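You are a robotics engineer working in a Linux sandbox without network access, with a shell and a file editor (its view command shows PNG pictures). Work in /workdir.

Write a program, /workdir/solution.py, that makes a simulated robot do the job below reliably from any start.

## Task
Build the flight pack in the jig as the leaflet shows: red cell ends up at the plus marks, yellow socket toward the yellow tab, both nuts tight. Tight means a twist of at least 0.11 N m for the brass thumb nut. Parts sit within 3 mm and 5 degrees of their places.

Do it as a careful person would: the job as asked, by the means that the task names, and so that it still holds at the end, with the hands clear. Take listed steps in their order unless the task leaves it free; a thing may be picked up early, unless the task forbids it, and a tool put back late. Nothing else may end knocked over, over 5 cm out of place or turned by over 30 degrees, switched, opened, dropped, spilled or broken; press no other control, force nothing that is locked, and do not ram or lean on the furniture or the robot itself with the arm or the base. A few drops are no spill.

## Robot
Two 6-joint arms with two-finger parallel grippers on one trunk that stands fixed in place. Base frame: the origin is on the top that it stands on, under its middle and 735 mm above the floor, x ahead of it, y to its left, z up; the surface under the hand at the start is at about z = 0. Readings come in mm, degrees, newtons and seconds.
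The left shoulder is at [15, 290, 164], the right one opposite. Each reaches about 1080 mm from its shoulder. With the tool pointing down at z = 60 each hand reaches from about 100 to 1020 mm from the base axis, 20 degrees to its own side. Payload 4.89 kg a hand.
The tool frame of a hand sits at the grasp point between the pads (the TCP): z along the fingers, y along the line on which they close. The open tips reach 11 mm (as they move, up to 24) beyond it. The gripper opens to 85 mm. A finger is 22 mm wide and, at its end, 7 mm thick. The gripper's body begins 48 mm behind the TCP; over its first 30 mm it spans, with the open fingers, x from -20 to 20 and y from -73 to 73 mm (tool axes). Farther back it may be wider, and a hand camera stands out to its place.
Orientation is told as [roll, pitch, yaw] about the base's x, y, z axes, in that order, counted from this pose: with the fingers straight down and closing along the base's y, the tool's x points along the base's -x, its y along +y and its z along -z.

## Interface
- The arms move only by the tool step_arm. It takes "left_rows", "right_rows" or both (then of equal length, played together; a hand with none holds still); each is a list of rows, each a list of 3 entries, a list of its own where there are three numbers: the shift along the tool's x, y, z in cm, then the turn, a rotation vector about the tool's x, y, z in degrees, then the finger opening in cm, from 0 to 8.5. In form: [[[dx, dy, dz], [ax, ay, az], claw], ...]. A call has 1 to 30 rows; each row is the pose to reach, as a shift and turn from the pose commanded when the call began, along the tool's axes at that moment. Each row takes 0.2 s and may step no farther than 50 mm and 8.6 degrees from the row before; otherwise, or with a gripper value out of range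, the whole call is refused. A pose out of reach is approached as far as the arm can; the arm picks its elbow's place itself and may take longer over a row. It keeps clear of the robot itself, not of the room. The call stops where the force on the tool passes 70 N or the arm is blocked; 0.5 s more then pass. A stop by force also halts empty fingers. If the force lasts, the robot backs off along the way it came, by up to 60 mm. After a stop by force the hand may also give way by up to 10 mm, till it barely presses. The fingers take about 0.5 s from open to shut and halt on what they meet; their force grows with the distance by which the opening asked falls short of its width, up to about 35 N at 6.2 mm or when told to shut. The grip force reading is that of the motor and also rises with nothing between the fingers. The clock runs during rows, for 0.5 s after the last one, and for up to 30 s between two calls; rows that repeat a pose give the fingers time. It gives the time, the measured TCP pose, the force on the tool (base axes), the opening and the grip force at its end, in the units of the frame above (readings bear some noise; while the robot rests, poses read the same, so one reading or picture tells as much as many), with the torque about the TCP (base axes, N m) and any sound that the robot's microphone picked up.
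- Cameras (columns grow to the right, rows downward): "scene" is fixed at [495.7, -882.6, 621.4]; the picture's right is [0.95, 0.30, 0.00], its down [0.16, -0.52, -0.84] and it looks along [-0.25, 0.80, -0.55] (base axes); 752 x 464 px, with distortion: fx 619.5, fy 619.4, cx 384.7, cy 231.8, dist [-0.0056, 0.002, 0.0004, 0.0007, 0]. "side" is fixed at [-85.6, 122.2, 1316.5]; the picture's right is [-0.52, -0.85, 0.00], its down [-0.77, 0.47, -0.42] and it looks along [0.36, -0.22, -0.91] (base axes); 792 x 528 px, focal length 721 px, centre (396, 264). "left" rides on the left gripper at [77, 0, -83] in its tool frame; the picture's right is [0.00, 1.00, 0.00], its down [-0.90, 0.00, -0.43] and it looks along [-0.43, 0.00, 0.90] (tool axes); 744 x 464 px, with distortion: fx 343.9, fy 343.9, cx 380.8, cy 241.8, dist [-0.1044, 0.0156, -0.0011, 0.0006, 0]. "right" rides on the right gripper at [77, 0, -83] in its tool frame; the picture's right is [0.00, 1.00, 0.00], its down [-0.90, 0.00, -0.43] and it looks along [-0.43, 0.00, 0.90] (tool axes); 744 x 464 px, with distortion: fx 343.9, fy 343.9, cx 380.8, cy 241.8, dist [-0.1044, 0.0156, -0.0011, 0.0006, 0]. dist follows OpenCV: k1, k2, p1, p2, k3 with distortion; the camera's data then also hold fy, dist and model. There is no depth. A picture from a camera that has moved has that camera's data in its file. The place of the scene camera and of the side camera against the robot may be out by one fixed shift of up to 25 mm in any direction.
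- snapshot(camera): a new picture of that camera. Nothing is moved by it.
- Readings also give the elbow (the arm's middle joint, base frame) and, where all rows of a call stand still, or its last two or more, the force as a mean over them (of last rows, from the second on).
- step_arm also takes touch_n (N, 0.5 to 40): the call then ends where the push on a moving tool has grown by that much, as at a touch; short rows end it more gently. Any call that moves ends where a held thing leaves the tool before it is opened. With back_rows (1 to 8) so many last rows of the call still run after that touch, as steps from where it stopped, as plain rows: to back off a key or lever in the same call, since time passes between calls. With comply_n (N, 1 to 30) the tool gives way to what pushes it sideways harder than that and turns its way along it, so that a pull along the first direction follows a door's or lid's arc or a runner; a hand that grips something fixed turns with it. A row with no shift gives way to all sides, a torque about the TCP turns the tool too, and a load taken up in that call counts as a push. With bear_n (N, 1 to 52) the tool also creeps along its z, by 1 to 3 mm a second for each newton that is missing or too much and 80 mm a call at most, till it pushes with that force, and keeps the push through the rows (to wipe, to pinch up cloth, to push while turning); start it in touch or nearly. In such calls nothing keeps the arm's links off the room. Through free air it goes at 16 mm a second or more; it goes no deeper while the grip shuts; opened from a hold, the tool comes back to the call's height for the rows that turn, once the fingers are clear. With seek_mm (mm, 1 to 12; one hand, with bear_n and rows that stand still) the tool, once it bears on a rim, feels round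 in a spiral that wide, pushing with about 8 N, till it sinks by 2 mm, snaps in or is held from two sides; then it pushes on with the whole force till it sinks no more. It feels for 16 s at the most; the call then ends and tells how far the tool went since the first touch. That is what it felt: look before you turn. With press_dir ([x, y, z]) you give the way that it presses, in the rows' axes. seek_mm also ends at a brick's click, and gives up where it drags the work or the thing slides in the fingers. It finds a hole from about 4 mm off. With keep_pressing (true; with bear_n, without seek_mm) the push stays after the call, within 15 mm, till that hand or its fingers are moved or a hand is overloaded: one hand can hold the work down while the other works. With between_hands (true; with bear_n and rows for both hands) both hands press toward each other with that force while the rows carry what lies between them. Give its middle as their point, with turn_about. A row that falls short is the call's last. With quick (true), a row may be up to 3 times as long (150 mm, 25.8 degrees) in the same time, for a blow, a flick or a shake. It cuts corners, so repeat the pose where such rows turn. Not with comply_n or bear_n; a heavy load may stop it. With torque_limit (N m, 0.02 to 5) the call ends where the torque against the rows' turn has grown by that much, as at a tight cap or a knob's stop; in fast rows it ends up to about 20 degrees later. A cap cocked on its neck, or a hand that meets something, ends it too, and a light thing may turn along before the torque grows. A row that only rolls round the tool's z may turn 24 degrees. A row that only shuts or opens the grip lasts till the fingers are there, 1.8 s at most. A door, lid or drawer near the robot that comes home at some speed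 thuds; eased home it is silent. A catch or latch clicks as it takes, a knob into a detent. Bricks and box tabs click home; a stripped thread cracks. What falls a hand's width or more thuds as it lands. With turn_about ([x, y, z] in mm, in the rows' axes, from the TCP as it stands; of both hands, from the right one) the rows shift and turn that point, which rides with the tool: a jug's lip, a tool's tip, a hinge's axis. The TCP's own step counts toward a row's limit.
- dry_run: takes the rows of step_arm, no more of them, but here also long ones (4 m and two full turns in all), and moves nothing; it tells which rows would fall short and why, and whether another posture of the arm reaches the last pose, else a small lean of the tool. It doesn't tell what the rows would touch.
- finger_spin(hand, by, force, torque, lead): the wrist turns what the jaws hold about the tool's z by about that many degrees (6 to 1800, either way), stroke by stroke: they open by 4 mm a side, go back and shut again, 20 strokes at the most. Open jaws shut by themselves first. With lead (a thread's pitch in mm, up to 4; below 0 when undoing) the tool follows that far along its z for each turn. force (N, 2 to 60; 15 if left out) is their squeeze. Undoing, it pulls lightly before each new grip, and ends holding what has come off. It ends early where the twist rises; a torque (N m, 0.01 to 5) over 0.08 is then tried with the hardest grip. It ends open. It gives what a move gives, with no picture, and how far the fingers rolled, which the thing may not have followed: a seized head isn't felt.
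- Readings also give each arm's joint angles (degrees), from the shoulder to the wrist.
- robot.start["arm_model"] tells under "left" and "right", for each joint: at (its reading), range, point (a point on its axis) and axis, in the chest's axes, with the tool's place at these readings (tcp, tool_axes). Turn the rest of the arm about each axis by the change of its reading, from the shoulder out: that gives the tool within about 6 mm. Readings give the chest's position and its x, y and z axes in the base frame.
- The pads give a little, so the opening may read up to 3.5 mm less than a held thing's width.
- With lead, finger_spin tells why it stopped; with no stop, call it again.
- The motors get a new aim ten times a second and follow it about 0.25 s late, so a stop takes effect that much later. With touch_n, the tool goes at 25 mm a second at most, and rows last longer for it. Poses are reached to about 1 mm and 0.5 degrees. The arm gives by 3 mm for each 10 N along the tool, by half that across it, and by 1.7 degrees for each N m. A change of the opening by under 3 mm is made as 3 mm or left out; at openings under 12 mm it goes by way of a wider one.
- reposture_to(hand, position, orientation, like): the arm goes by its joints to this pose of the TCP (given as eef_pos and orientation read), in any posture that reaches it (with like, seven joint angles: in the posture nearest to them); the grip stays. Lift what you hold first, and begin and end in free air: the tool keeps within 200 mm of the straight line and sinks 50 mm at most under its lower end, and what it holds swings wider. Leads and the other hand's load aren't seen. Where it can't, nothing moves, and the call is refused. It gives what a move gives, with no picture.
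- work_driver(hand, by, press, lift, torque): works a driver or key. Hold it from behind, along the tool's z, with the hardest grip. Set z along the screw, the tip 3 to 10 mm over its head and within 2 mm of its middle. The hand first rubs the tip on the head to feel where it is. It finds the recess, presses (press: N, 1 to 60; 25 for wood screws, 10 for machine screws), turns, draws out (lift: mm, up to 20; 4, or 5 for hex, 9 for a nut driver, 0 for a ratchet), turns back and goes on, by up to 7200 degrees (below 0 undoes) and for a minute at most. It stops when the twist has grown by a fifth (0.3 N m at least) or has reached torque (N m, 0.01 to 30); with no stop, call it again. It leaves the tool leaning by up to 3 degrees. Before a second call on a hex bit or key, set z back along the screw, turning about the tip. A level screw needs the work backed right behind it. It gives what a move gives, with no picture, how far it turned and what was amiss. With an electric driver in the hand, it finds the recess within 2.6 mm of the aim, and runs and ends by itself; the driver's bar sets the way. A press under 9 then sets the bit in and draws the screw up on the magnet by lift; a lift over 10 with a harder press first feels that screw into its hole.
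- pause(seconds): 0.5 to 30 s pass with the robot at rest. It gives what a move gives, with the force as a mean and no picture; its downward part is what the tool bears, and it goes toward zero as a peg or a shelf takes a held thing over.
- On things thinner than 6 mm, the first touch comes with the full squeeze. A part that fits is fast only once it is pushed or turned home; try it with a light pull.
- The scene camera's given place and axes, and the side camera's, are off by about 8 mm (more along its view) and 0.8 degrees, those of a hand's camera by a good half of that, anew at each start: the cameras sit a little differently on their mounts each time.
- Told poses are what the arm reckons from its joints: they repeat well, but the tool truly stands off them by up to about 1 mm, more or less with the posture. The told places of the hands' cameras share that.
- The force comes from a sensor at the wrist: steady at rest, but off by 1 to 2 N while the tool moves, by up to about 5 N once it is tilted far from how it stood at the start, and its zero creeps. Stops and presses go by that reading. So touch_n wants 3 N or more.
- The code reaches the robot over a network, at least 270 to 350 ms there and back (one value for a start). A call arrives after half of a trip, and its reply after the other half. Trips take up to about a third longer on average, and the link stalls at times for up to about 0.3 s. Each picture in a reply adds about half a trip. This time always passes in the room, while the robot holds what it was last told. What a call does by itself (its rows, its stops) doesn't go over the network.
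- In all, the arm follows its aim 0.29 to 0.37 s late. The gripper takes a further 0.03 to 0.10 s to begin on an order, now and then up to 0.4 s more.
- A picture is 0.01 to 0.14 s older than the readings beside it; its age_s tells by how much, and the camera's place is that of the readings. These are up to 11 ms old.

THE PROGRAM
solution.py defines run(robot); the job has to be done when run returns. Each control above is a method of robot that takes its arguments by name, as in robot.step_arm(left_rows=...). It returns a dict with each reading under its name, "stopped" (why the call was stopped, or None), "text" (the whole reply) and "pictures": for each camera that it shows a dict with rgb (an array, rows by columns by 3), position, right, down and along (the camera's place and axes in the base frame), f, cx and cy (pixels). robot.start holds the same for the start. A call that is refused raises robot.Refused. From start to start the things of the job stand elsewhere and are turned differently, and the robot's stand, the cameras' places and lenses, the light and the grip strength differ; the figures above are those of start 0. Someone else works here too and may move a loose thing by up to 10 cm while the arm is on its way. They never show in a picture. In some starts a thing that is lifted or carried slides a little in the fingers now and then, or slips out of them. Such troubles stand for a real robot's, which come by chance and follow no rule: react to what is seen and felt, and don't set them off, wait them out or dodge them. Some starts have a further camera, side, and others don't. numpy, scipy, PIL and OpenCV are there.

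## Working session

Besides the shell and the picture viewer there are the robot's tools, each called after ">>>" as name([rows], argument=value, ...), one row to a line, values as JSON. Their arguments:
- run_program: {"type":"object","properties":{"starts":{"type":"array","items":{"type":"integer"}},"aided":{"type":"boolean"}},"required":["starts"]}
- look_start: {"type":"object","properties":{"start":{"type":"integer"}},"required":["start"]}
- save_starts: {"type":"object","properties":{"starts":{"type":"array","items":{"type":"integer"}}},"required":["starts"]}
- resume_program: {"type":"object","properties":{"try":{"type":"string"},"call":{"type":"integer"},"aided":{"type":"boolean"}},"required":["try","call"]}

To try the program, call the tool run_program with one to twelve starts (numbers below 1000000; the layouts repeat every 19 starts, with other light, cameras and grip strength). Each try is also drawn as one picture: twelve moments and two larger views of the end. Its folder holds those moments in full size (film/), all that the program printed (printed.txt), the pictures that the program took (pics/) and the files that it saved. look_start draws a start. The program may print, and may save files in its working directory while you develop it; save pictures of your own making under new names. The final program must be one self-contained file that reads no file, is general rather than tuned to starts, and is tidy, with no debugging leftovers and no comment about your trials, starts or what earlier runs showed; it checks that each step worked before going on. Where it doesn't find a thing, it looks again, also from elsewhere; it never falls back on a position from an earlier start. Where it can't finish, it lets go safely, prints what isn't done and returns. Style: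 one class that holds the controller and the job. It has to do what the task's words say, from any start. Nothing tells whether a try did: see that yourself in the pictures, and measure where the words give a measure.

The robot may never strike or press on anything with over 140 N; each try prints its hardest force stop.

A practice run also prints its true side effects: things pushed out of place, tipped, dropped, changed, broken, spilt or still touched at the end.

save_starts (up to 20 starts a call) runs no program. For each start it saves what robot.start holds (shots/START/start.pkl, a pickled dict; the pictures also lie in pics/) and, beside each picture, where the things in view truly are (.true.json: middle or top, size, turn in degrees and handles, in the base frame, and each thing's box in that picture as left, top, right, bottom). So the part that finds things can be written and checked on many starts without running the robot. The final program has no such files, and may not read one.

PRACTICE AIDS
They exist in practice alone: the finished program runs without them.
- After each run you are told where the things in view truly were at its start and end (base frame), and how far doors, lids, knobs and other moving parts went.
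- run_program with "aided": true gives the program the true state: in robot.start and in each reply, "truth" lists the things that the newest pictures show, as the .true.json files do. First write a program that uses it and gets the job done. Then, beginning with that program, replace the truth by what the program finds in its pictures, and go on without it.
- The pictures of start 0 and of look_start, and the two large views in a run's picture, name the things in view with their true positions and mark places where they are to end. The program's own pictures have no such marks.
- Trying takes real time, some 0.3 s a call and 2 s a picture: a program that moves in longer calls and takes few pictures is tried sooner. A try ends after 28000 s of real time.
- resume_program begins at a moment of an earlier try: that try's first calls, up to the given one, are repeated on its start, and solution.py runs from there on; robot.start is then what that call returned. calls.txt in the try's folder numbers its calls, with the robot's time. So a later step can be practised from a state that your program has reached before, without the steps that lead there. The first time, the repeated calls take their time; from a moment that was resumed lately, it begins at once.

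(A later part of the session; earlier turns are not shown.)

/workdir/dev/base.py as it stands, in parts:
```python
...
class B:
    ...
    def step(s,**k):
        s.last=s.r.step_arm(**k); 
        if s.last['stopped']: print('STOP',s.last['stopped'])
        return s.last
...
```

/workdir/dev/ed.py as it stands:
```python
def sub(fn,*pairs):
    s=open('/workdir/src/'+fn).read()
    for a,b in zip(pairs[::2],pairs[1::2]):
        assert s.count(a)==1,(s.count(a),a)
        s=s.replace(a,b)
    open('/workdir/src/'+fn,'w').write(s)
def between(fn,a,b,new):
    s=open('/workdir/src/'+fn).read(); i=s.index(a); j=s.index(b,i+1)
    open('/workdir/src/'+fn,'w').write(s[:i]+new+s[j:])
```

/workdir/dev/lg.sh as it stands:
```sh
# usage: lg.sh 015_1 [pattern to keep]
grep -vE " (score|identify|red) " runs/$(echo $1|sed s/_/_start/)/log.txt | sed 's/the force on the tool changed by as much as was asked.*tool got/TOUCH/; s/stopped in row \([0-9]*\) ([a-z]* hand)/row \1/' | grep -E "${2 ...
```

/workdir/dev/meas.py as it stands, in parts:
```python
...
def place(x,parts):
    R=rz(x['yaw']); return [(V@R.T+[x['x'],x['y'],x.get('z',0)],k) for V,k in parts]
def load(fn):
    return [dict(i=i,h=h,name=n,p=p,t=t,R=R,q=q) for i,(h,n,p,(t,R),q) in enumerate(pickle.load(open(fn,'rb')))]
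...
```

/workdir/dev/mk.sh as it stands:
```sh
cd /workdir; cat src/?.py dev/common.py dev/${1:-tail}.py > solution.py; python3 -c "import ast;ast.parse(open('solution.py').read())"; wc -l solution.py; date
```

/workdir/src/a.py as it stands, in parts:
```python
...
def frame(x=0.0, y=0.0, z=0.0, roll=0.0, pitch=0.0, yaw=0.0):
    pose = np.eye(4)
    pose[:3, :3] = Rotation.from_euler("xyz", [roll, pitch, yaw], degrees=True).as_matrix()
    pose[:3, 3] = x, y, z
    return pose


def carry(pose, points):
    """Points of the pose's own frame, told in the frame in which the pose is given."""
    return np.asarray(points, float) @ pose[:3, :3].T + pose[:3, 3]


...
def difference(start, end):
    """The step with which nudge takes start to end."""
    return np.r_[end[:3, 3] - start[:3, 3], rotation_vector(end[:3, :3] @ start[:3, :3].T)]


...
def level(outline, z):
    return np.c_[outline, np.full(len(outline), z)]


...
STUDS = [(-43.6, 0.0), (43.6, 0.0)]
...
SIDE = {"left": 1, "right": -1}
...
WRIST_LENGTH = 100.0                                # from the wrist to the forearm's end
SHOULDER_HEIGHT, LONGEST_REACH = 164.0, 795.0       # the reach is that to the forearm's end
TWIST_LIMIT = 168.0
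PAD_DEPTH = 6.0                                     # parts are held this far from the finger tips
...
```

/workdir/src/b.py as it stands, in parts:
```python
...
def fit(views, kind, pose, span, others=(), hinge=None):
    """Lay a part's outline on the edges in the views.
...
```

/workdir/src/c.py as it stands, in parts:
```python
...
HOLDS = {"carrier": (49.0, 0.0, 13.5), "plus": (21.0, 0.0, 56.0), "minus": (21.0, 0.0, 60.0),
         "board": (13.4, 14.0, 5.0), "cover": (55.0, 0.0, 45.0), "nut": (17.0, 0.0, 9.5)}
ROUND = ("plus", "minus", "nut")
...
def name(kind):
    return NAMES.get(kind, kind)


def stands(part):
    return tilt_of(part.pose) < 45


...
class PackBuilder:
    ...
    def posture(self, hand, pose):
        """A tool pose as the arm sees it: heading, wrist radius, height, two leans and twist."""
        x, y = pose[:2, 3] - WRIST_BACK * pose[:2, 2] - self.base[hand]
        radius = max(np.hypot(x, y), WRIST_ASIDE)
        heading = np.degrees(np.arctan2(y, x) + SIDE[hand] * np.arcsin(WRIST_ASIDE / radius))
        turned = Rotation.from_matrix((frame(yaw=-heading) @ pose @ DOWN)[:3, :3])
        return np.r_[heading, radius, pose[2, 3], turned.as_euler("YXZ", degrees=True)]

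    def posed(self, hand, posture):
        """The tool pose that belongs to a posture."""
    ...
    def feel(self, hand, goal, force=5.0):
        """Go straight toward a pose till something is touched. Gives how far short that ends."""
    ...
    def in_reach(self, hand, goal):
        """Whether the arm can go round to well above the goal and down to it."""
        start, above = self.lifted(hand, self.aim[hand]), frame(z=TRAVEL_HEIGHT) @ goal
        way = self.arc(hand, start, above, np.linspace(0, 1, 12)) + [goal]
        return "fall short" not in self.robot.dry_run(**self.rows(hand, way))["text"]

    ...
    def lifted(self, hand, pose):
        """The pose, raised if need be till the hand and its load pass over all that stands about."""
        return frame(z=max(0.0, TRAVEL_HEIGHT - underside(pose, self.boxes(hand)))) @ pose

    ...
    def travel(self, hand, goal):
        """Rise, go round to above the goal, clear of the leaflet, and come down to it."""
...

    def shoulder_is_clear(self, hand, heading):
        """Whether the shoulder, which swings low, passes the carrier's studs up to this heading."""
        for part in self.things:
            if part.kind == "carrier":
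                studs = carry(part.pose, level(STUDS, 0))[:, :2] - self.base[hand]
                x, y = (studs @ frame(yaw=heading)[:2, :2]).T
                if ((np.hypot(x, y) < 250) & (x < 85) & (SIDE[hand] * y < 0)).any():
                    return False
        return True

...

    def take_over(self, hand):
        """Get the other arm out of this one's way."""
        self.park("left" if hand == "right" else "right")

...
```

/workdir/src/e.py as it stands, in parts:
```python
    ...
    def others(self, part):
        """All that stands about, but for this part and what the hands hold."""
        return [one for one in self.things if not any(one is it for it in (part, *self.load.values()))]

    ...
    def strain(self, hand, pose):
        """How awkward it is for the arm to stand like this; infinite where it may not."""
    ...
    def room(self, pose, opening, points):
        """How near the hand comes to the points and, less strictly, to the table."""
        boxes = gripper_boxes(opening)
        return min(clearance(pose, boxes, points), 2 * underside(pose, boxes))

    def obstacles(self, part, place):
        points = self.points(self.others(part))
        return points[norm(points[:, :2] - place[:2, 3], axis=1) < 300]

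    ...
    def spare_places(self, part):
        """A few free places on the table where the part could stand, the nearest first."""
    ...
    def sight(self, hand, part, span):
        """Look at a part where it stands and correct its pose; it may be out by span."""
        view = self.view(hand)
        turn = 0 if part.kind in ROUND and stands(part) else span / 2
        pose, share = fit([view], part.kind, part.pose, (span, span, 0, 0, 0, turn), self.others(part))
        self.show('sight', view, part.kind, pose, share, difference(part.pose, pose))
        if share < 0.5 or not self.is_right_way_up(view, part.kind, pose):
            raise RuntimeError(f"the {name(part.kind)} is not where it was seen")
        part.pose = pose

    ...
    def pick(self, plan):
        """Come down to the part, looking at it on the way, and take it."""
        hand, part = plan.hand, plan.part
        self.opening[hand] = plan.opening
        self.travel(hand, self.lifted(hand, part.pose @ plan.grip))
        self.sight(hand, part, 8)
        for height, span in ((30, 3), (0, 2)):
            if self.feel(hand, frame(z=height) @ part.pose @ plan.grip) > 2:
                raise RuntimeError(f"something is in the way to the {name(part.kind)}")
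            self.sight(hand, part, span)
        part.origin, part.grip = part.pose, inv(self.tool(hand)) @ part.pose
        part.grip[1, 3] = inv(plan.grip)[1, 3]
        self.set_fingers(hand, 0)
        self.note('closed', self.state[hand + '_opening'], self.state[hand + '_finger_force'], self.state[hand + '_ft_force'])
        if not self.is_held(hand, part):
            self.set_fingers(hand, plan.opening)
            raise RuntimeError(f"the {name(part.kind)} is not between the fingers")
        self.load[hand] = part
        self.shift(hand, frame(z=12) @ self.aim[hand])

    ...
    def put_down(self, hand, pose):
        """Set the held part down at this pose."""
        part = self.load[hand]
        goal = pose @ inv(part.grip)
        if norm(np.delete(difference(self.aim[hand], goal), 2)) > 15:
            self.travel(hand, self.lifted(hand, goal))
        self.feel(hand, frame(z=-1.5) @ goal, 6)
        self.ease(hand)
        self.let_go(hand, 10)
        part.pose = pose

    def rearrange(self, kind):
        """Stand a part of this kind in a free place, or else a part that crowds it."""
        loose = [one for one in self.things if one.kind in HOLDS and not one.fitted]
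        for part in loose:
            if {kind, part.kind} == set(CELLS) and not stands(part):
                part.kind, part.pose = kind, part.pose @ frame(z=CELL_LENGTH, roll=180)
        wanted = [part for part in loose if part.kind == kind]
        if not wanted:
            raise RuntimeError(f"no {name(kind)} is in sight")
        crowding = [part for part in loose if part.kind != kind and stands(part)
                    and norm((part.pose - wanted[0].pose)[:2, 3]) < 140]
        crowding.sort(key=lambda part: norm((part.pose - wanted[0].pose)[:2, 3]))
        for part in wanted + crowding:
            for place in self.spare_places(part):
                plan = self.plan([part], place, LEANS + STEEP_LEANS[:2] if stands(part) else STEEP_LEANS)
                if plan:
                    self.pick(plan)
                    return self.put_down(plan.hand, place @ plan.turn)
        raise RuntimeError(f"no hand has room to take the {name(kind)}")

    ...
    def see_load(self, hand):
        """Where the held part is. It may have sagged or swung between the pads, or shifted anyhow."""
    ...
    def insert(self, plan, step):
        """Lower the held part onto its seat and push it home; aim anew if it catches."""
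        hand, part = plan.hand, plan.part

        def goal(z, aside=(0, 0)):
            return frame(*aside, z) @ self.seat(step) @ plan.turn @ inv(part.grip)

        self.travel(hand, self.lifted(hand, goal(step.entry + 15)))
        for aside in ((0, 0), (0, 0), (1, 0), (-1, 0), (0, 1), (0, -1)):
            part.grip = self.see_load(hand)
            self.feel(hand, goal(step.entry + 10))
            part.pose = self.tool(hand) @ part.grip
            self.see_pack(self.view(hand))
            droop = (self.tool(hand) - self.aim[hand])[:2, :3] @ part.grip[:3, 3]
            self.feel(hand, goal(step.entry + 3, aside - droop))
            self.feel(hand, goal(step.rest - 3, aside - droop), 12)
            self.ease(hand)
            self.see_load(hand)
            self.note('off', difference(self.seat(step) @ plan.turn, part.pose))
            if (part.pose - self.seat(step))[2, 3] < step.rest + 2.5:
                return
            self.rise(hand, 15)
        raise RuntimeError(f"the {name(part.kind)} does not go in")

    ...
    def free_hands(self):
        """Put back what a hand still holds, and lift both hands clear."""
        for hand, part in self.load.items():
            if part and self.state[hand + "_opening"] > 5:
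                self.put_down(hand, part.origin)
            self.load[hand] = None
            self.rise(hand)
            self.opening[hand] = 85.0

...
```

View /workdir/v/a.png

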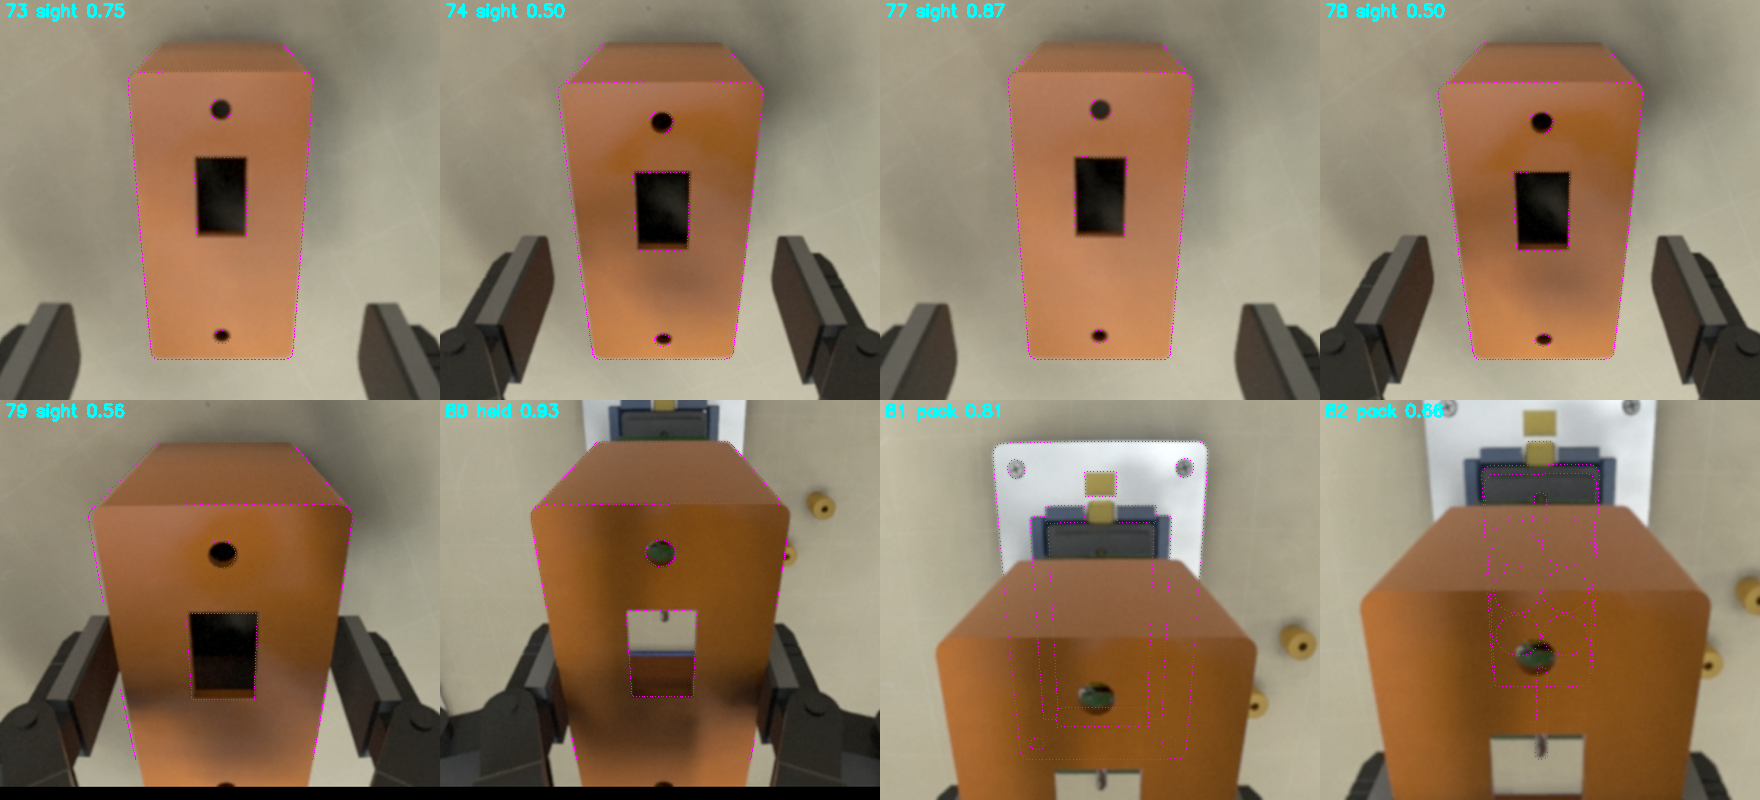

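```bash
cd /workdir && cat > /tmp/e4.py <<'E'
exec(open('dev/ed.py').read())
between('c.py','    def shoulder_is_clear(','    def take_over(','''    def shoulder_is_clear(self, hand, heading, points, margin):
        """Whether the shoulder, which swings low, stays off these points up to this heading."""
        x, y = ((points[:, :2] - self.base[hand]) @ frame(yaw=heading)[:2, :2]).T
        return not ((np.hypot(x, y) < 240) & (x < SHOULDER_RADIUS + margin) & (SIDE[hand] * y < 0)).any()

    def park(self, hand):
        """Fold the arm up high and, once it is known what stands beside it, out to its side."""
        heading = self.posture(hand, self.aim[hand])[0]
        if any(part.kind == "carrier" for part in self.things):
            points = self.points([part for part in self.things if part.kind in HOLDS and not part.fitted])
            headings = SIDE[hand] * np.arange(20, -45, -5)
            heading = next((one for one in headings if self.shoulder_is_clear(hand, one, points, 28)), heading)
        goal = self.posed(hand, (heading, 300, 620, 0, 0, 0))
        if norm(difference(self.aim[hand], goal)) > 10:
            self.travel(hand, goal)

''')
sub('a.py','''SHOULDER_HEIGHT, LONGEST_REACH = 164.0, 795.0       # the reach is that to the forearm's end
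''','''SHOULDER_HEIGHT, SHOULDER_RADIUS = 164.0, 70.0
LONGEST_REACH = 795.0                               # from the shoulder to the forearm's end
''')
sub('e.py','''        if abs(twist) > TWIST_LIMIT or radius < 200 or reach > LONGEST_REACH or forearm < 175 \\
                or not self.shoulder_is_clear(hand, heading):
''','''        studs = [carry(one.pose, level(STUDS, 0)) for one in self.things if one.kind == "carrier"]
        if abs(twist) > TWIST_LIMIT or radius < 200 or reach > LONGEST_REACH or forearm < 175 \\
                or not all(self.shoulder_is_clear(hand, heading, points, 15) for points in studs):
''',
'''        turn = 0 if part.kind in ROUND and stands(part) else span / 2
        pose, share = fit([view], part.kind, part.pose, (span, span, 0, 0, 0, turn), self.others(part))
''','''        up, turn = 0 if part.kind in ROUND else 1.2, 0 if part.kind in ROUND and stands(part) else span / 2
        pose, share = fit([view], part.kind, part.pose, (span, span, up, 0, 0, turn), self.others(part))
''','if share < 0.5 or not self.is_right_way_up','if share < 0.4 or not self.is_right_way_up',
'''        part.origin, part.grip = part.pose, inv(self.tool(hand)) @ part.pose
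''','''        part.grip = inv(self.tool(hand)) @ part.pose
''',
'''        if norm(np.delete(difference(self.aim[hand], goal), 2)) > 15:
            self.travel(hand, self.lifted(hand, goal))
''','''        self.travel(hand, self.lifted(hand, goal))
''',
'''    def rearrange(self, kind):
''','''    def suits(self, hand, pose):
        """Whether the hand, gripping as it does, has room to bring its load to this pose."""
        part = self.load[hand]
        tool, points = pose @ inv(part.grip), self.obstacles(part, pose)
        return self.strain(hand, tool) < np.inf and self.room(tool, HOLDS[part.kind][0] + 3, points) > 0.5

    def set_aside(self, hand):
        """Set the held part down in a free place."""
        part = self.load[hand]
        poses = [place @ frame(yaw=yaw) for place in self.spare_places(part) for yaw in range(0, 360, 30)]
        for pose in sorted(poses, key=lambda pose: self.strain(hand, pose @ inv(part.grip))):
            if self.suits(hand, pose) and self.in_reach(hand, pose @ inv(part.grip)):
                return self.put_down(hand, pose)
        raise RuntimeError(f"there is no place to set the {name(part.kind)} down")

    def rearrange(self, kind):
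''',
'''            part.grip = self.see_load(hand)
            self.feel(hand, goal(step.entry + 10))
''','''            part.grip = self.see_load(hand)
            if not self.suits(hand, goal(step.rest) @ part.grip):
                raise RuntimeError(f"the {name(part.kind)} has shifted too far in the fingers")
            self.feel(hand, goal(step.entry + 10))
''',
'''        """Put back what a hand still holds, and lift both hands clear."""''','''        """Set aside what a hand still holds, and lift both hands clear."""''',
'''                self.put_down(hand, part.origin)
''','''                self.set_aside(hand)
''')
E
python3 /tmp/e4.py; sh dev/mk.sh
```

```text
1302 solution.py
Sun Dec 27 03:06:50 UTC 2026
```

>>> run_program(starts=[11,12,13,14,15,16], aided=true)

```text
start 11: the program ran to its end; ended at 691 s after 239 calls; force stops 0; side effects: none; picture: runs/020_start11/film.png
truly, at the start (base frame, mm): black cell carrier middle [158.0, -301.0, 49.0], turned 157.0 degrees; green contact board middle [494.0, -152.0, 8.0], turned -46.0 degrees; orange pack cover middle [478.0, -306.0, 38.0], turned -91.0 degrees; green lithium cell middle [344.0, 279.0, 10.0], turned -2.0 degrees; green lithium cell middle [325.0, 166.0, 40.0], turned -45.0 degrees; green lithium cell middle [487.0, 176.0, 35.0], turned 63.0 degrees; green lithium cell middle [321.0, 114.0, 40.0], turned 55.0 degrees; green lithium cell middle [380.0, 276.0, 10.0], turned -1.0 degrees; green lithium cell middle [381.0, 109.0, 40.0], turned 155.0 degrees; brass thumb nut middle [316.0, -76.0, 9.0], turned -80.0 degrees; brass thumb nut middle [247.0, -15.0, 9.0], turned -167.0 degrees; blue cell stand middle [355.0, 164.0, 12.0], turned -95.0 degrees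; leaflet middle [701.0, -30.0, 133.0], turned -94.0 degrees
truly, at the end (base frame, mm): 
While fitting the red-up cell: no hand has room to take the red-up cell.
While fitting the red-up cell: no hand has room to take the red-up cell.
While fitting the red-up cell: no hand has room to take the red-up cell.
While fitting the red-up cell: no hand has room to take the red-up cell.
While fitting the red-up cell: no hand has room to take the red-up cell.
While fitting the red-up cell: no hand has room to take the red-up cell.
Stopped because the red-up cell could not be fitted. Not fitted: red-up cell, red-up cell, red-down cell, red-down cell, red-down cell, board, cover, nut, nut.

start 12: the program ran to its end; ended at 1061 s after 352 calls; force stops 0; side effects: none; picture: runs/020_start12/film.png
truly, at the start (base frame, mm): black cell carrier middle [209.0, -148.0, 49.0], turned 139.0 degrees; green contact board middle [391.0, -220.0, 8.0], turned -32.0 degrees; orange pack cover middle [454.0, -376.0, 38.0], turned 104.0 degrees; green lithium cell middle [438.0, 231.0, 10.0], turned -104.0 degrees; green lithium cell middle [238.0, 211.0, 40.0], turned -48.0 degrees; green lithium cell middle [362.0, 267.0, 10.0], turned 96.0 degrees; green lithium cell middle [231.0, 159.0, 40.0], turned 52.0 degrees; green lithium cell middle [469.0, 322.0, 35.0], turned 158.0 degrees; green lithium cell middle [290.0, 151.0, 40.0], turned 152.0 degrees; brass thumb nut middle [232.0, 4.0, 9.0], turned 16.0 degrees; brass thumb nut middle [271.0, -11.0, 9.0], turned -116.0 degrees; leaflet middle [615.0, -4.0, 133.0], turned -102.0 degrees
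truly, at the end (base frame, mm): black cell carrier middle [380.0, -55.0, 61.0], turned -91.0 degrees; green contact board middle [380.0, -50.0, 95.0], turned -90.0 degrees; orange pack cover middle [380.0, -50.0, 61.0], turned -91.0 degrees; green lithium cell middle [368.0, -27.0, 52.0], turned -93.0 degrees; green lithium cell middle [392.0, -27.0, 52.0], turned -79.0 degrees; green lithium cell middle [368.0, -73.0, 52.0], turned -57.0 degrees; green lithium cell middle [368.0, -50.0, 52.0], turned 34.0 degrees; green lithium cell middle [392.0, -50.0, 52.0], turned 112.0 degrees; green lithium cell middle [391.0, -73.0, 52.0], turned 109.0 degrees; brass thumb nut middle [380.0, -6.0, 108.0], turned 1.0 degrees; brass thumb nut middle [380.0, -93.0, 108.0], turned -155.0 degrees
The pack is built and both nuts are tight.

start 13: the program ran to its end; ended at 1107 s after 347 calls; force stops 0; side effects: none; picture: runs/020_start13/film.png
truly, at the start (base frame, mm): black cell carrier middle [428.0, -64.0, 49.0], turned -113.0 degrees; green contact board middle [304.0, -280.0, 8.0], turned 67.0 degrees; orange pack cover middle [452.0, -232.0, 38.0], turned 173.0 degrees; green lithium cell middle [224.0, 181.0, 35.0], turned -84.0 degrees; green lithium cell middle [296.0, 231.0, 40.0], turned -42.0 degrees; green lithium cell middle [457.0, 134.0, 35.0], turned -117.0 degrees; green lithium cell middle [294.0, 179.0, 40.0], turned 58.0 degrees; green lithium cell middle [242.0, 231.0, 35.0], turned 30.0 degrees; green lithium cell middle [354.0, 177.0, 40.0], turned 158.0 degrees; brass thumb nut middle [165.0, 81.0, 9.0], turned -146.0 degrees; brass thumb nut middle [213.0, -103.0, 9.0], turned 111.0 degrees; leaflet middle [609.0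, 119.0, 133.0], turned -91.0 degrees; blue cell stand middle [326.0, 230.0, 12.0], turned -92.0 degrees
truly, at the end (base frame, mm): black cell carrier middle [353.0, -17.0, 71.0], turned -95.0 degrees; green contact board middle [304.0, -280.0, 8.0], turned 67.0 degrees; orange pack cover middle [452.0, -232.0, 38.0], turned 173.0 degrees; green lithium cell middle [224.0, 181.0, 35.0], turned -84.0 degrees; green lithium cell middle [296.0, 231.0, 40.0], turned -42.0 degrees; green lithium cell middle [457.0, 134.0, 35.0], turned -117.0 degrees; green lithium cell middle [294.0, 179.0, 40.0], turned 58.0 degrees; green lithium cell middle [242.0, 231.0, 35.0], turned 30.0 degrees; green lithium cell middle [354.0, 177.0, 40.0], turned 158.0 degrees; brass thumb nut middle [165.0, 81.0, 9.0], turned -146.0 degrees; brass thumb nut middle [213.0, -103.0, 9.0], turned 111.0 degrees
While fitting the carrier: the right hand was stopped: stopped in row 7 (right hand): the held thing left the tool; the commanded pose is now the measured one.
While fitting the carrier: no carrier is in sight.
While fitting the carrier: no carrier is in sight.
While fitting the carrier: no carrier is in sight.
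While fitting the carrier: no carrier is in sight.
While fitting the carrier: no carrier is in sight.
Stopped because the carrier could not be fitted. Not fitted: carrier, red-up cell, red-up cell, red-up cell, red-down cell, red-down cell, red-down cell, board, cover, nut, nut.

start 14: the program ran to its end; ended at 1713 s after 664 calls; force stops 0; side effects: none; picture: runs/020_start14/film.png
truly, at the start (base frame, mm): black cell carrier middle [334.0, -136.0, 49.0], turned 102.0 degrees; green contact board middle [477.0, 47.0, 8.0], turned 114.0 degrees; orange pack cover middle [526.0, -237.0, 38.0], turned -137.0 degrees; green lithium cell middle [233.0, 174.0, 35.0], turned -164.0 degrees; green lithium cell middle [355.0, 266.0, 40.0], turned -33.0 degrees; green lithium cell middle [541.0, 217.0, 35.0], turned 82.0 degrees; green lithium cell middle [362.0, 214.0, 40.0], turned 67.0 degrees; green lithium cell middle [486.0, 397.0, 35.0], turned -166.0 degrees; green lithium cell middle [422.0, 222.0, 40.0], turned 167.0 degrees; brass thumb nut middle [242.0, -13.0, 9.0], turned 70.0 degrees; brass thumb nut middle [276.0, 70.0, 9.0], turned 86.0 degrees; leaflet middle [700.0, 85.0, 133.0], turned -87.0 degrees; blue cell stand middle [385.0, 270.0, 12.0], turned -83.0 degrees
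truly, at the end (base frame, mm): black cell carrier middle [380.0, 45.0, 61.0], turned -91.0 degrees; green contact board middle [380.0, 50.0, 95.0], turned -91.0 degrees; orange pack cover middle [380.0, 51.0, 61.0], turned -90.0 degrees; green lithium cell middle [392.0, 50.0, 52.0], turned -180.0 degrees; green lithium cell middle [392.0, 73.0, 52.0], turned -63.0 degrees; green lithium cell middle [368.0, 27.0, 52.0], turned -8.0 degrees; green lithium cell middle [369.0, 50.0, 52.0], turned 33.0 degrees; green lithium cell middle [368.0, 73.0, 52.0], turned 103.0 degrees; green lithium cell middle [392.0, 27.0, 52.0], turned 109.0 degrees; brass thumb nut middle [279.0, -98.0, 8.0], turned 134.0 degrees; brass thumb nut middle [380.0, 94.0, 108.0], turned 58.0 degrees
While fitting the carrier: the right hand was stopped: stopped in row 3 (right hand): the held thing left the tool; the commanded pose is now the measured one.
While fitting the board: the left hand was stopped: stopped in row 7 (left hand): the held thing left the tool; the commanded pose is now the measured one.
While fitting the nut: the right hand was stopped: stopped in row 7 (right hand): the held thing left the tool; the commanded pose is now the measured one.
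While fitting the nut: the nut does not go in.
While fitting the nut: no nut is in sight.
While fitting the nut: no nut is in sight.
While fitting the nut: no nut is in sight.
While fitting the nut: no nut is in sight.
Stopped because the nut could not be fitted. Not fitted: nut.

start 15: the program ran to its end; ended at 1164 s after 366 calls; force stops 0; side effects: none; picture: runs/020_start15/film.png
truly, at the start (base frame, mm): black cell carrier middle [152.0, -18.0, 49.0], turned -13.0 degrees; green contact board middle [162.0, -230.0, 8.0], turned -48.0 degrees; orange pack cover middle [430.0, -122.0, 38.0], turned -152.0 degrees; green lithium cell middle [296.0, 425.0, 35.0], turned -156.0 degrees; green lithium cell middle [289.0, 213.0, 40.0], turned -26.0 degrees; green lithium cell middle [453.0, 216.0, 35.0], turned -117.0 degrees; green lithium cell middle [301.0, 162.0, 40.0], turned 74.0 degrees; green lithium cell middle [307.0, 366.0, 35.0], turned -68.0 degrees; green lithium cell middle [360.0, 177.0, 40.0], turned 174.0 degrees; brass thumb nut middle [173.0, 50.0, 9.0], turned 78.0 degrees; brass thumb nut middle [211.0, 72.0, 9.0], turned 30.0 degrees; leaflet middle [681.0, 80.0, 133.0], turned -83.0 degrees; blue cell stand middle [318.0, 220.0, 12.0], turned -76.0 degrees
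truly, at the end (base frame, mm): black cell carrier middle [380.0, 45.0, 61.0], turned -91.0 degrees; green contact board middle [380.0, 50.0, 95.0], turned -90.0 degrees; orange pack cover middle [380.0, 51.0, 61.0], turned -90.0 degrees; green lithium cell middle [368.0, 27.0, 52.0], turned 68.0 degrees; green lithium cell middle [392.0, 73.0, 52.0], turned -42.0 degrees; green lithium cell middle [368.0, 74.0, 52.0], turned -177.0 degrees; green lithium cell middle [369.0, 50.0, 52.0], turned 55.0 degrees; green lithium cell middle [392.0, 50.0, 52.0], turned -128.0 degrees; green lithium cell middle [391.0, 27.0, 52.0], turned 116.0 degrees; brass thumb nut middle [380.0, 7.0, 108.0], turned 70.0 degrees; brass thumb nut middle [380.0, 94.0, 108.0], turned -7.0 degrees
While fitting the carrier: the left hand was stopped: stopped in row 7 (left hand): the held thing left the tool; the commanded pose is now the measured one.
While fitting the red-down cell: the left hand was stopped: stopped in row 2 (left hand): the held thing left the tool; the commanded pose is now the measured one.
The pack is built and both nuts are tight.

start 16: the program ran to its end; ended at 1061 s after 327 calls; force stops 0; side effects: none; picture: runs/020_start16/film.png
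truly, at the start (base frame, mm): black cell carrier middle [258.0, -175.0, 49.0], turned -127.0 degrees; green contact board middle [442.0, -36.0, 8.0], turned 174.0 degrees; orange pack cover middle [448.0, -185.0, 38.0], turned 135.0 degrees; green lithium cell middle [244.0, 380.0, 35.0], turned -14.0 degrees; green lithium cell middle [195.0, 198.0, 40.0], turned -11.0 degrees; green lithium cell middle [304.0, 352.0, 35.0], turned 41.0 degrees; green lithium cell middle [220.0, 153.0, 40.0], turned 89.0 degrees; green lithium cell middle [223.0, 273.0, 40.0], turned 139.0 degrees; green lithium cell middle [273.0, 182.0, 40.0], turned -171.0 degrees; brass thumb nut middle [230.0, 47.0, 9.0], turned -17.0 degrees; brass thumb nut middle [151.0, -77.0, 9.0], turned 37.0 degrees; leaflet middle [633.0, -8.0, 133.0], turned -89.0 degrees
truly, at the end (base frame, mm): black cell carrier middle [330.0, 44.0, 61.0], turned -91.0 degrees; green contact board middle [330.0, 50.0, 95.0], turned -90.0 degrees; orange pack cover middle [330.0, 50.0, 61.0], turned -91.0 degrees; green lithium cell middle [319.0, 27.0, 52.0], turned -13.0 degrees; green lithium cell middle [342.0, 73.0, 52.0], turned -14.0 degrees; green lithium cell middle [342.0, 50.0, 52.0], turned -19.0 degrees; green lithium cell middle [319.0, 49.0, 52.0], turned 78.0 degrees; green lithium cell middle [318.0, 73.0, 52.0], turned 63.0 degrees; green lithium cell middle [341.0, 27.0, 52.0], turned 139.0 degrees; brass thumb nut middle [330.0, 93.0, 108.0], turned -38.0 degrees; brass thumb nut middle [330.0, 6.0, 108.0], turned 0.0 degrees
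The pack is built and both nuts are tight.
```

```bash
cd /workdir; sh dev/lg.sh 020_11 'plan|MISHAP|reply|off|held|discovered' 230 | head -14; for s in 13 14 15; do echo "=== $s"; sh dev/lg.sh 020_$s . 230 | grep -v shares | grep -B3 -A1 MISHAP | head -$((s==14?24:10)); done | cut -c1-230
```

```text
42 100s discovered 0 leaflet(608,-19,-4) stand(355,164,85) carrier(162,-303,158) cover(477,-306,-91) board(494,-152,-46) plus(379,241,98,lying) plus(344,244,-75,lying) plus(487,176,0) minus(321,114,0) minus(326,166,0) minus(381,10
57 132s plan carrier left [ 162.47 -302.83    0.  ] lean 32 open 65.0 cost 62.48 13 to [379.76 -50.46  12.  ]
68 167s held carrier #3 0.91 [-0.06 -0.22 -0.39  0.02  0.16 -0.  ]
74 181s held carrier #5 0.89 [ 0.21 -0.14  0.41 -0.   -0.41  0.01]
74 181s off [ 0.48 -0.1   0.61  0.15 -0.24 -0.01]
80 193s plan plus left [486.83 175.6    0.  ] lean 0 open 37.0 cost 20.73 1 to [391.4  -50.82  17.  ]
92 219s held plus #10 0.91 [-0.16 -0.3  -0.27 -0.07  0.17  0.  ]
98 232s held plus #13 0.95 [-1.73  0.12 -0.06  0.01  1.6   0.  ]
98 232s off [-0.77  1.11 -0.43  1.21  1.   -0.13]
103 237s plan minus left [325.76 165.64   5.  ] lean 0 open 37.0 cost 16.9 1 to [220. 160.   0.]
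114 274s reply left row 29: TOUCH [220.2 159.2  84.2] 20.9
119 279s plan minus left [380.81 109.09   5.  ] lean 0 open 37.0 cost 19.9 1 to [480. 100.   0.]
135 318s plan minus left [321.   114.16   5.  ] lean 0 open 37.0 cost 18.02 1 to [220.  60.   0.]
146 353s reply left row 29: TOUCH [220.3  59.7  83.7] 21.1
=== 13
51 149s sight carrier #2 0.71 [ 0.01 -0.15  0.28 -0.   -0.    0.04]
52 152s closed 49.2 37.3 [0.1, 0.0, 0.7]
55 158s reply right heard: thud | row 7: the held thing left the tool; the commanded pose is now the measured one [329.9   0.1 160.2] 0.0
55 158s MISHAP RuntimeError: the right hand was stopped: row 7: the held thing left the tool; the commanded pose is now the measured one ['persist', 'assemble', 'insert', 'travel', 'glide']
73 195s discovered 1 leaflet(513,119,-1) stand(326,230,88) cover(451,-231,173) board(305,-280,67) plus(457,134,0) plus(224,181,-0) minus(354,178,0) plus(242,230,0) minus(295,179,0) minus(296,231,-0) nut(213,-104,-0) nut(165,81,0)
--
109 314s discovered 3 leaflet(513,115,-1) stand(326,230,88) cover(452,-231,173) board(304,-280,67) plus(457,134,0) plus(224,181,0) plus(242,231,0) minus(354,177,0) minus(294,179,-0) minus(296,231,-0) nut(165,81,-0) nut(213,-104,0)
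112 349s plan carrier left [329.66   0.22  12.  ] lean 0 open 65.0 cost 24.61 1 to [329.66   0.22  12.  ]
114 354s check carrier #3 0.3 [-2.03  0.48  0.44 -0.02 -0.14  0.05]
114 354s MISHAP RuntimeError: no carrier is in sight ['persist', 'assemble', 'fetch', 'rearrange']
=== 14
50 151s sight carrier #2 0.83 [ 0.19  0.2  -0.07 -0.   -0.   -0.01]
51 154s closed 49.2 34.8 [1.1, -0.2, 0.3]
53 157s reply right row 3: the held thing left the tool; the commanded pose is now the measured one [ 333.9 -141.6   89.3] 0.0
53 157s MISHAP RuntimeError: the right hand was stopped: row 3: the held thing left the tool; the commanded pose is now the measured one ['persist', 'assemble', 'insert', 'travel', 'rise', 'shift', 'glide']
72 195s discovered 1 leaflet(606,82,3) stand(385,270,97) carrier(334,-142,102) cover(526,-236,-137) board(477,47,114) plus(233,175,-0) plus(541,217,-0) plus(486,397,-0) minus(421,222,0) minus(362,215,-0) minus(355,266,-0) nut(276,
--
236 558s sight board #60 0.73 [-0.5   0.08  0.53 -0.   -0.    0.1 ]
237 561s closed 14.0 34.9 [-0.2, -1.0, -0.1]
239 564s reply left heard: thud | row 7: the held thing left the tool; the commanded pose is now the measured one [473.2  55.7 174.3] 0.0
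239 564s MISHAP RuntimeError: the left hand was stopped: row 7: the held thing left the tool; the commanded pose is now the measured one ['persist', 'assemble', 'insert', 'travel', 'rise', 'shift', 'glide']
256 595s discovered 2 leaflet(606,71,3) stand(385,270,97) cover(526,-236,-137) board(478,47,112) nut(276,70,0) nut(242,-13,0)
--
343 946s sight nut #87 0.84 [-0.12  0.22  0.   -0.   -0.    0.  ]
344 948s closed 16.8 34.8 [0.3, -0.1, 0.7]
346 952s reply right heard: thud | row 7: the held thing left the tool; the commanded pose is now the measured one [241.7 -14.3 159.1] 0.0
346 952s MISHAP RuntimeError: the right hand was stopped: row 7: the held thing left the tool; the commanded pose is now the measured one ['persist', 'assemble', 'insert', 'travel', 'rise', 'shift', 'glide']
364 989s discovered 3 leaflet(606,82,3) stand(385,270,97) nut(220,-35,0)
--
421 1074s feel right 9.64 row 4: the force on the tool changed by as muc [0.9, -0.5, 2.4] [0.02, 0.06, 0.01] [ 1.18  0.4  -0.01 -0.05 -0.09 -0.17]
423 1076s held nut #114 0.52 [-0.01  0.05  0.1   0.    0.02 -0.  ]
423 1076s off [ 1.09 -0.78 11.23 -0.14  0.01 -0.2 ]
424 1078s MISHAP RuntimeError: the nut does not go in ['persist', 'assemble', 'insert']
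427 1088s reply right row 29: TOUCH [281.1 -99.   37.1] 13.1
--
=== 15
50 151s sight carrier #2 0.9 [-0.15  0.13  0.19 -0.    0.   -0.02]
51 154s closed 49.3 20.5 [0.1, 0.1, 0.4]
53 158s reply left heard: thud | row 7: the held thing left the tool; the commanded pose is now the measured one [146.5 -15.8 160.6] 4.3
53 158s MISHAP RuntimeError: the left hand was stopped: row 7: the held thing left the tool; the commanded pose is now the measured one ['persist', 'assemble', 'insert', 'travel', 'rise', 'shift', 'glide']
70 188s discovered 1 leaflet(588,71,7) stand(318,220,104) carrier(146,-17,-13) cover(430,-122,-152) board(162,-230,-48) plus(296,424,-0) plus(307,366,-0) plus(453,216,0) minus(359,177,-0) minus(289,212,-0) minus(302,162,0) nut(174
--
169 436s sight minus #36 0.87 [-0.5   0.17 -0.   -0.   -0.   -0.  ]
170 439s closed 20.8 21.3 [-0.1, 0.2, 1.3]
171 440s reply left row 2: the held thing left the tool; the commanded pose is now the measured one [288.5 212.8 100.4] 0.0
171 440s MISHAP RuntimeError: the left hand was stopped: row 2: the held thing left the tool; the commanded pose is now the measured one ['persist', 'assemble', 'fetch', 'pick', 'shift', 'glide']
```

```bash
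cd /workdir && sh dev/lg.sh 020_14 . 170 | grep -v shares | awk '/plan nut/{n++} n>=3' | head -42
```

```text
366 989s plan nut right [219.76 -34.86  -0.  ] lean 0 open 33.0 cost 19.67 1 to [379.79   6.69 102.5 ]
368 1001s sight nut #88 0.55 [ 2.23 -2.56  0.    0.    0.   -0.  ]
369 1009s feel right -0.15 None [0.2, -0.2, 0.9] [0.01, 0.06, 0.01] [ 0.5  -0.29 -0.03  0.02  0.16 -0.09]
370 1009s sight nut #89 0.45 [ 0.14 -1.21 -0.    0.    0.   -0.  ]
371 1012s feel right -0.21 None [0.4, 1.0, 0.2] [-0.17, 0.1, 0.02] [ 0.13  0.1  -0.18 -0.06  0.2  -0.09]
372 1012s sight nut #90 0.61 [-0.39 -0.45 -0.   -0.   -0.    0.  ]
373 1015s closed 13.6 34.7 [-1.4, 1.7, 8.0]
377 1021s held nut #91 0.6 [-0.03 -0.09 -4.2  -0.    0.03  0.  ]
378 1023s feel right 0.79 None [0.1, -0.2, -0.5] [0.0, 0.05, 0.01] [ 0.65  0.31  0.8   0.05 -0.05 -0.  ]
379 1023s pack jig #92 0.63 [ 0.12 -0.57 -0.   -0.    0.   -0.1 ]
379 1023s pack carrier #93 0.79 [ 0.72  0.14  0.   -0.   -0.    0.  ]
380 1026s feel right -0.2 None [0.3, 0.4, -0.7] [-0.07, 0.07, 0.02] [ 0.19  0.22 -0.17  0.05 -0.05  0.08]
381 1027s reply right row 4: TOUCH [381.7   7.5 146.7] 13.1
381 1027s feel right 9.71 row 4: the force on the tool changed by as muc [0.1, 0.5, 2.3] [-0.03, 0.03, 0.01] [ 0.59  0.63 -0.    0.05 -0.05  0.08]
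383 1029s held nut #94 0.58 [-0.   -0.19  0.1   0.   -0.01 -0.  ]
383 1029s off [ 0.64  0.34 11.3   0.06 -0.06  0.09]
385 1031s held nut #95 0.6 [-0.01 -0.11 -0.05 -0.    0.    0.  ]
386 1033s feel right 0.06 None [0.2, 1.2, -0.2] [-0.17, 0.07, 0.01] [ 0.04 -0.11  0.04  0.04 -0.04  0.07]
387 1033s pack jig #96 0.75 [-0.07 -0.   -0.   -0.    0.   -0.08]
387 1033s pack carrier #97 0.85 [ 0.61  0.13  0.    0.    0.   -0.1 ]
388 1035s feel right -0.54 None [0.4, 0.5, 1.0] [-0.09, 0.09, 0.02] [ 0.16 -0.01 -0.44  0.04 -0.05  0.23]
389 1037s reply right row 4: TOUCH [381.2   6.9 146.8] 13.1
389 1037s feel right 9.75 row 4: the force on the tool changed by as muc [-0.1, 0.7, 2.4] [-0.07, 0.01, 0.02] [ 0.47 -0.   -0.    0.04 -0.05 -0.16]
391 1038s held nut #98 0.64 [-1.5   0.09  2.1   0.   -0.39  0.  ]
391 1038s off [-0.73 -1.07 13.46  0.32 -0.33 -0.23]
393 1040s held nut #99 0.59 [-0.02 -0.13  0.05  0.    0.02  0.  ]
394 1042s feel right 0.2 None [0.1, 0.2, -0.1] [-0.06, 0.05, 0.01] [ 0.04 -0.01  0.16  0.03 -0.03 -0.18]
395 1042s pack jig #100 0.72 [ 0.12  0.16 -0.   -0.    0.   -0.04]
395 1042s pack carrier #101 0.87 [ 0.73  0.16  0.   -0.    0.   -0.04]
396 1045s feel right -0.43 None [0.2, 0.6, 0.2] [-0.11, 0.05, 0.02] [ 0.17  0.18 -0.32 -0.03  0.03 -0.2 ]
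397 1046s reply right row 4: TOUCH [383.1   7.3 146.3] 13.1
397 1046s feel right 9.31 row 4: the force on the tool changed by as muc [0.5, 0.0, 2.4] [-0.11, 0.03, 0.02] [ 1.18  0.09 -0.   -0.1  -0.04  0.28]
399 1048s held nut #102 0.48 [-0.01  0.07  0.11  0.    0.01 -0.  ]
399 1048s off [ 0.82  0.02 11.31 -0.04 -0.1   0.25]
401 1050s held nut #103 0.58 [-0.02  0.08 -0.05  0.    0.01  0.  ]
402 1052s feel right 0.02 None [-0.3, 0.4, -0.1] [-0.08, -0.02, 0.01] [-0.2  -0.04  0.04  0.02 -0.02  0.19]
403 1052s pack jig #104 0.72 [-0.3  -0.14 -0.   -0.    0.   -0.05]
403 1052s pack carrier #105 0.9 [ 0.73  0.18  0.   -0.    0.   -0.05]
404 1054s feel right -0.46 None [0.1, 0.8, 0.3] [-0.15, 0.04, 0.0] [-0.08 -0.1  -0.36 -0.03  0.03 -0.16]
405 1056s reply right row 4: TOUCH [380.    7.3 146.8] 13.1
405 1056s feel right 9.76 row 4: the force on the tool changed by as muc [-0.3, 0.1, 2.6] [0.0, -0.02, 0.0] [ 0.41  0.29  0.   -0.03  0.04 -0.17]
407 1057s held nut #106 0.47 [-0.02  0.07  0.15  0.    0.02 -0.  ]
```

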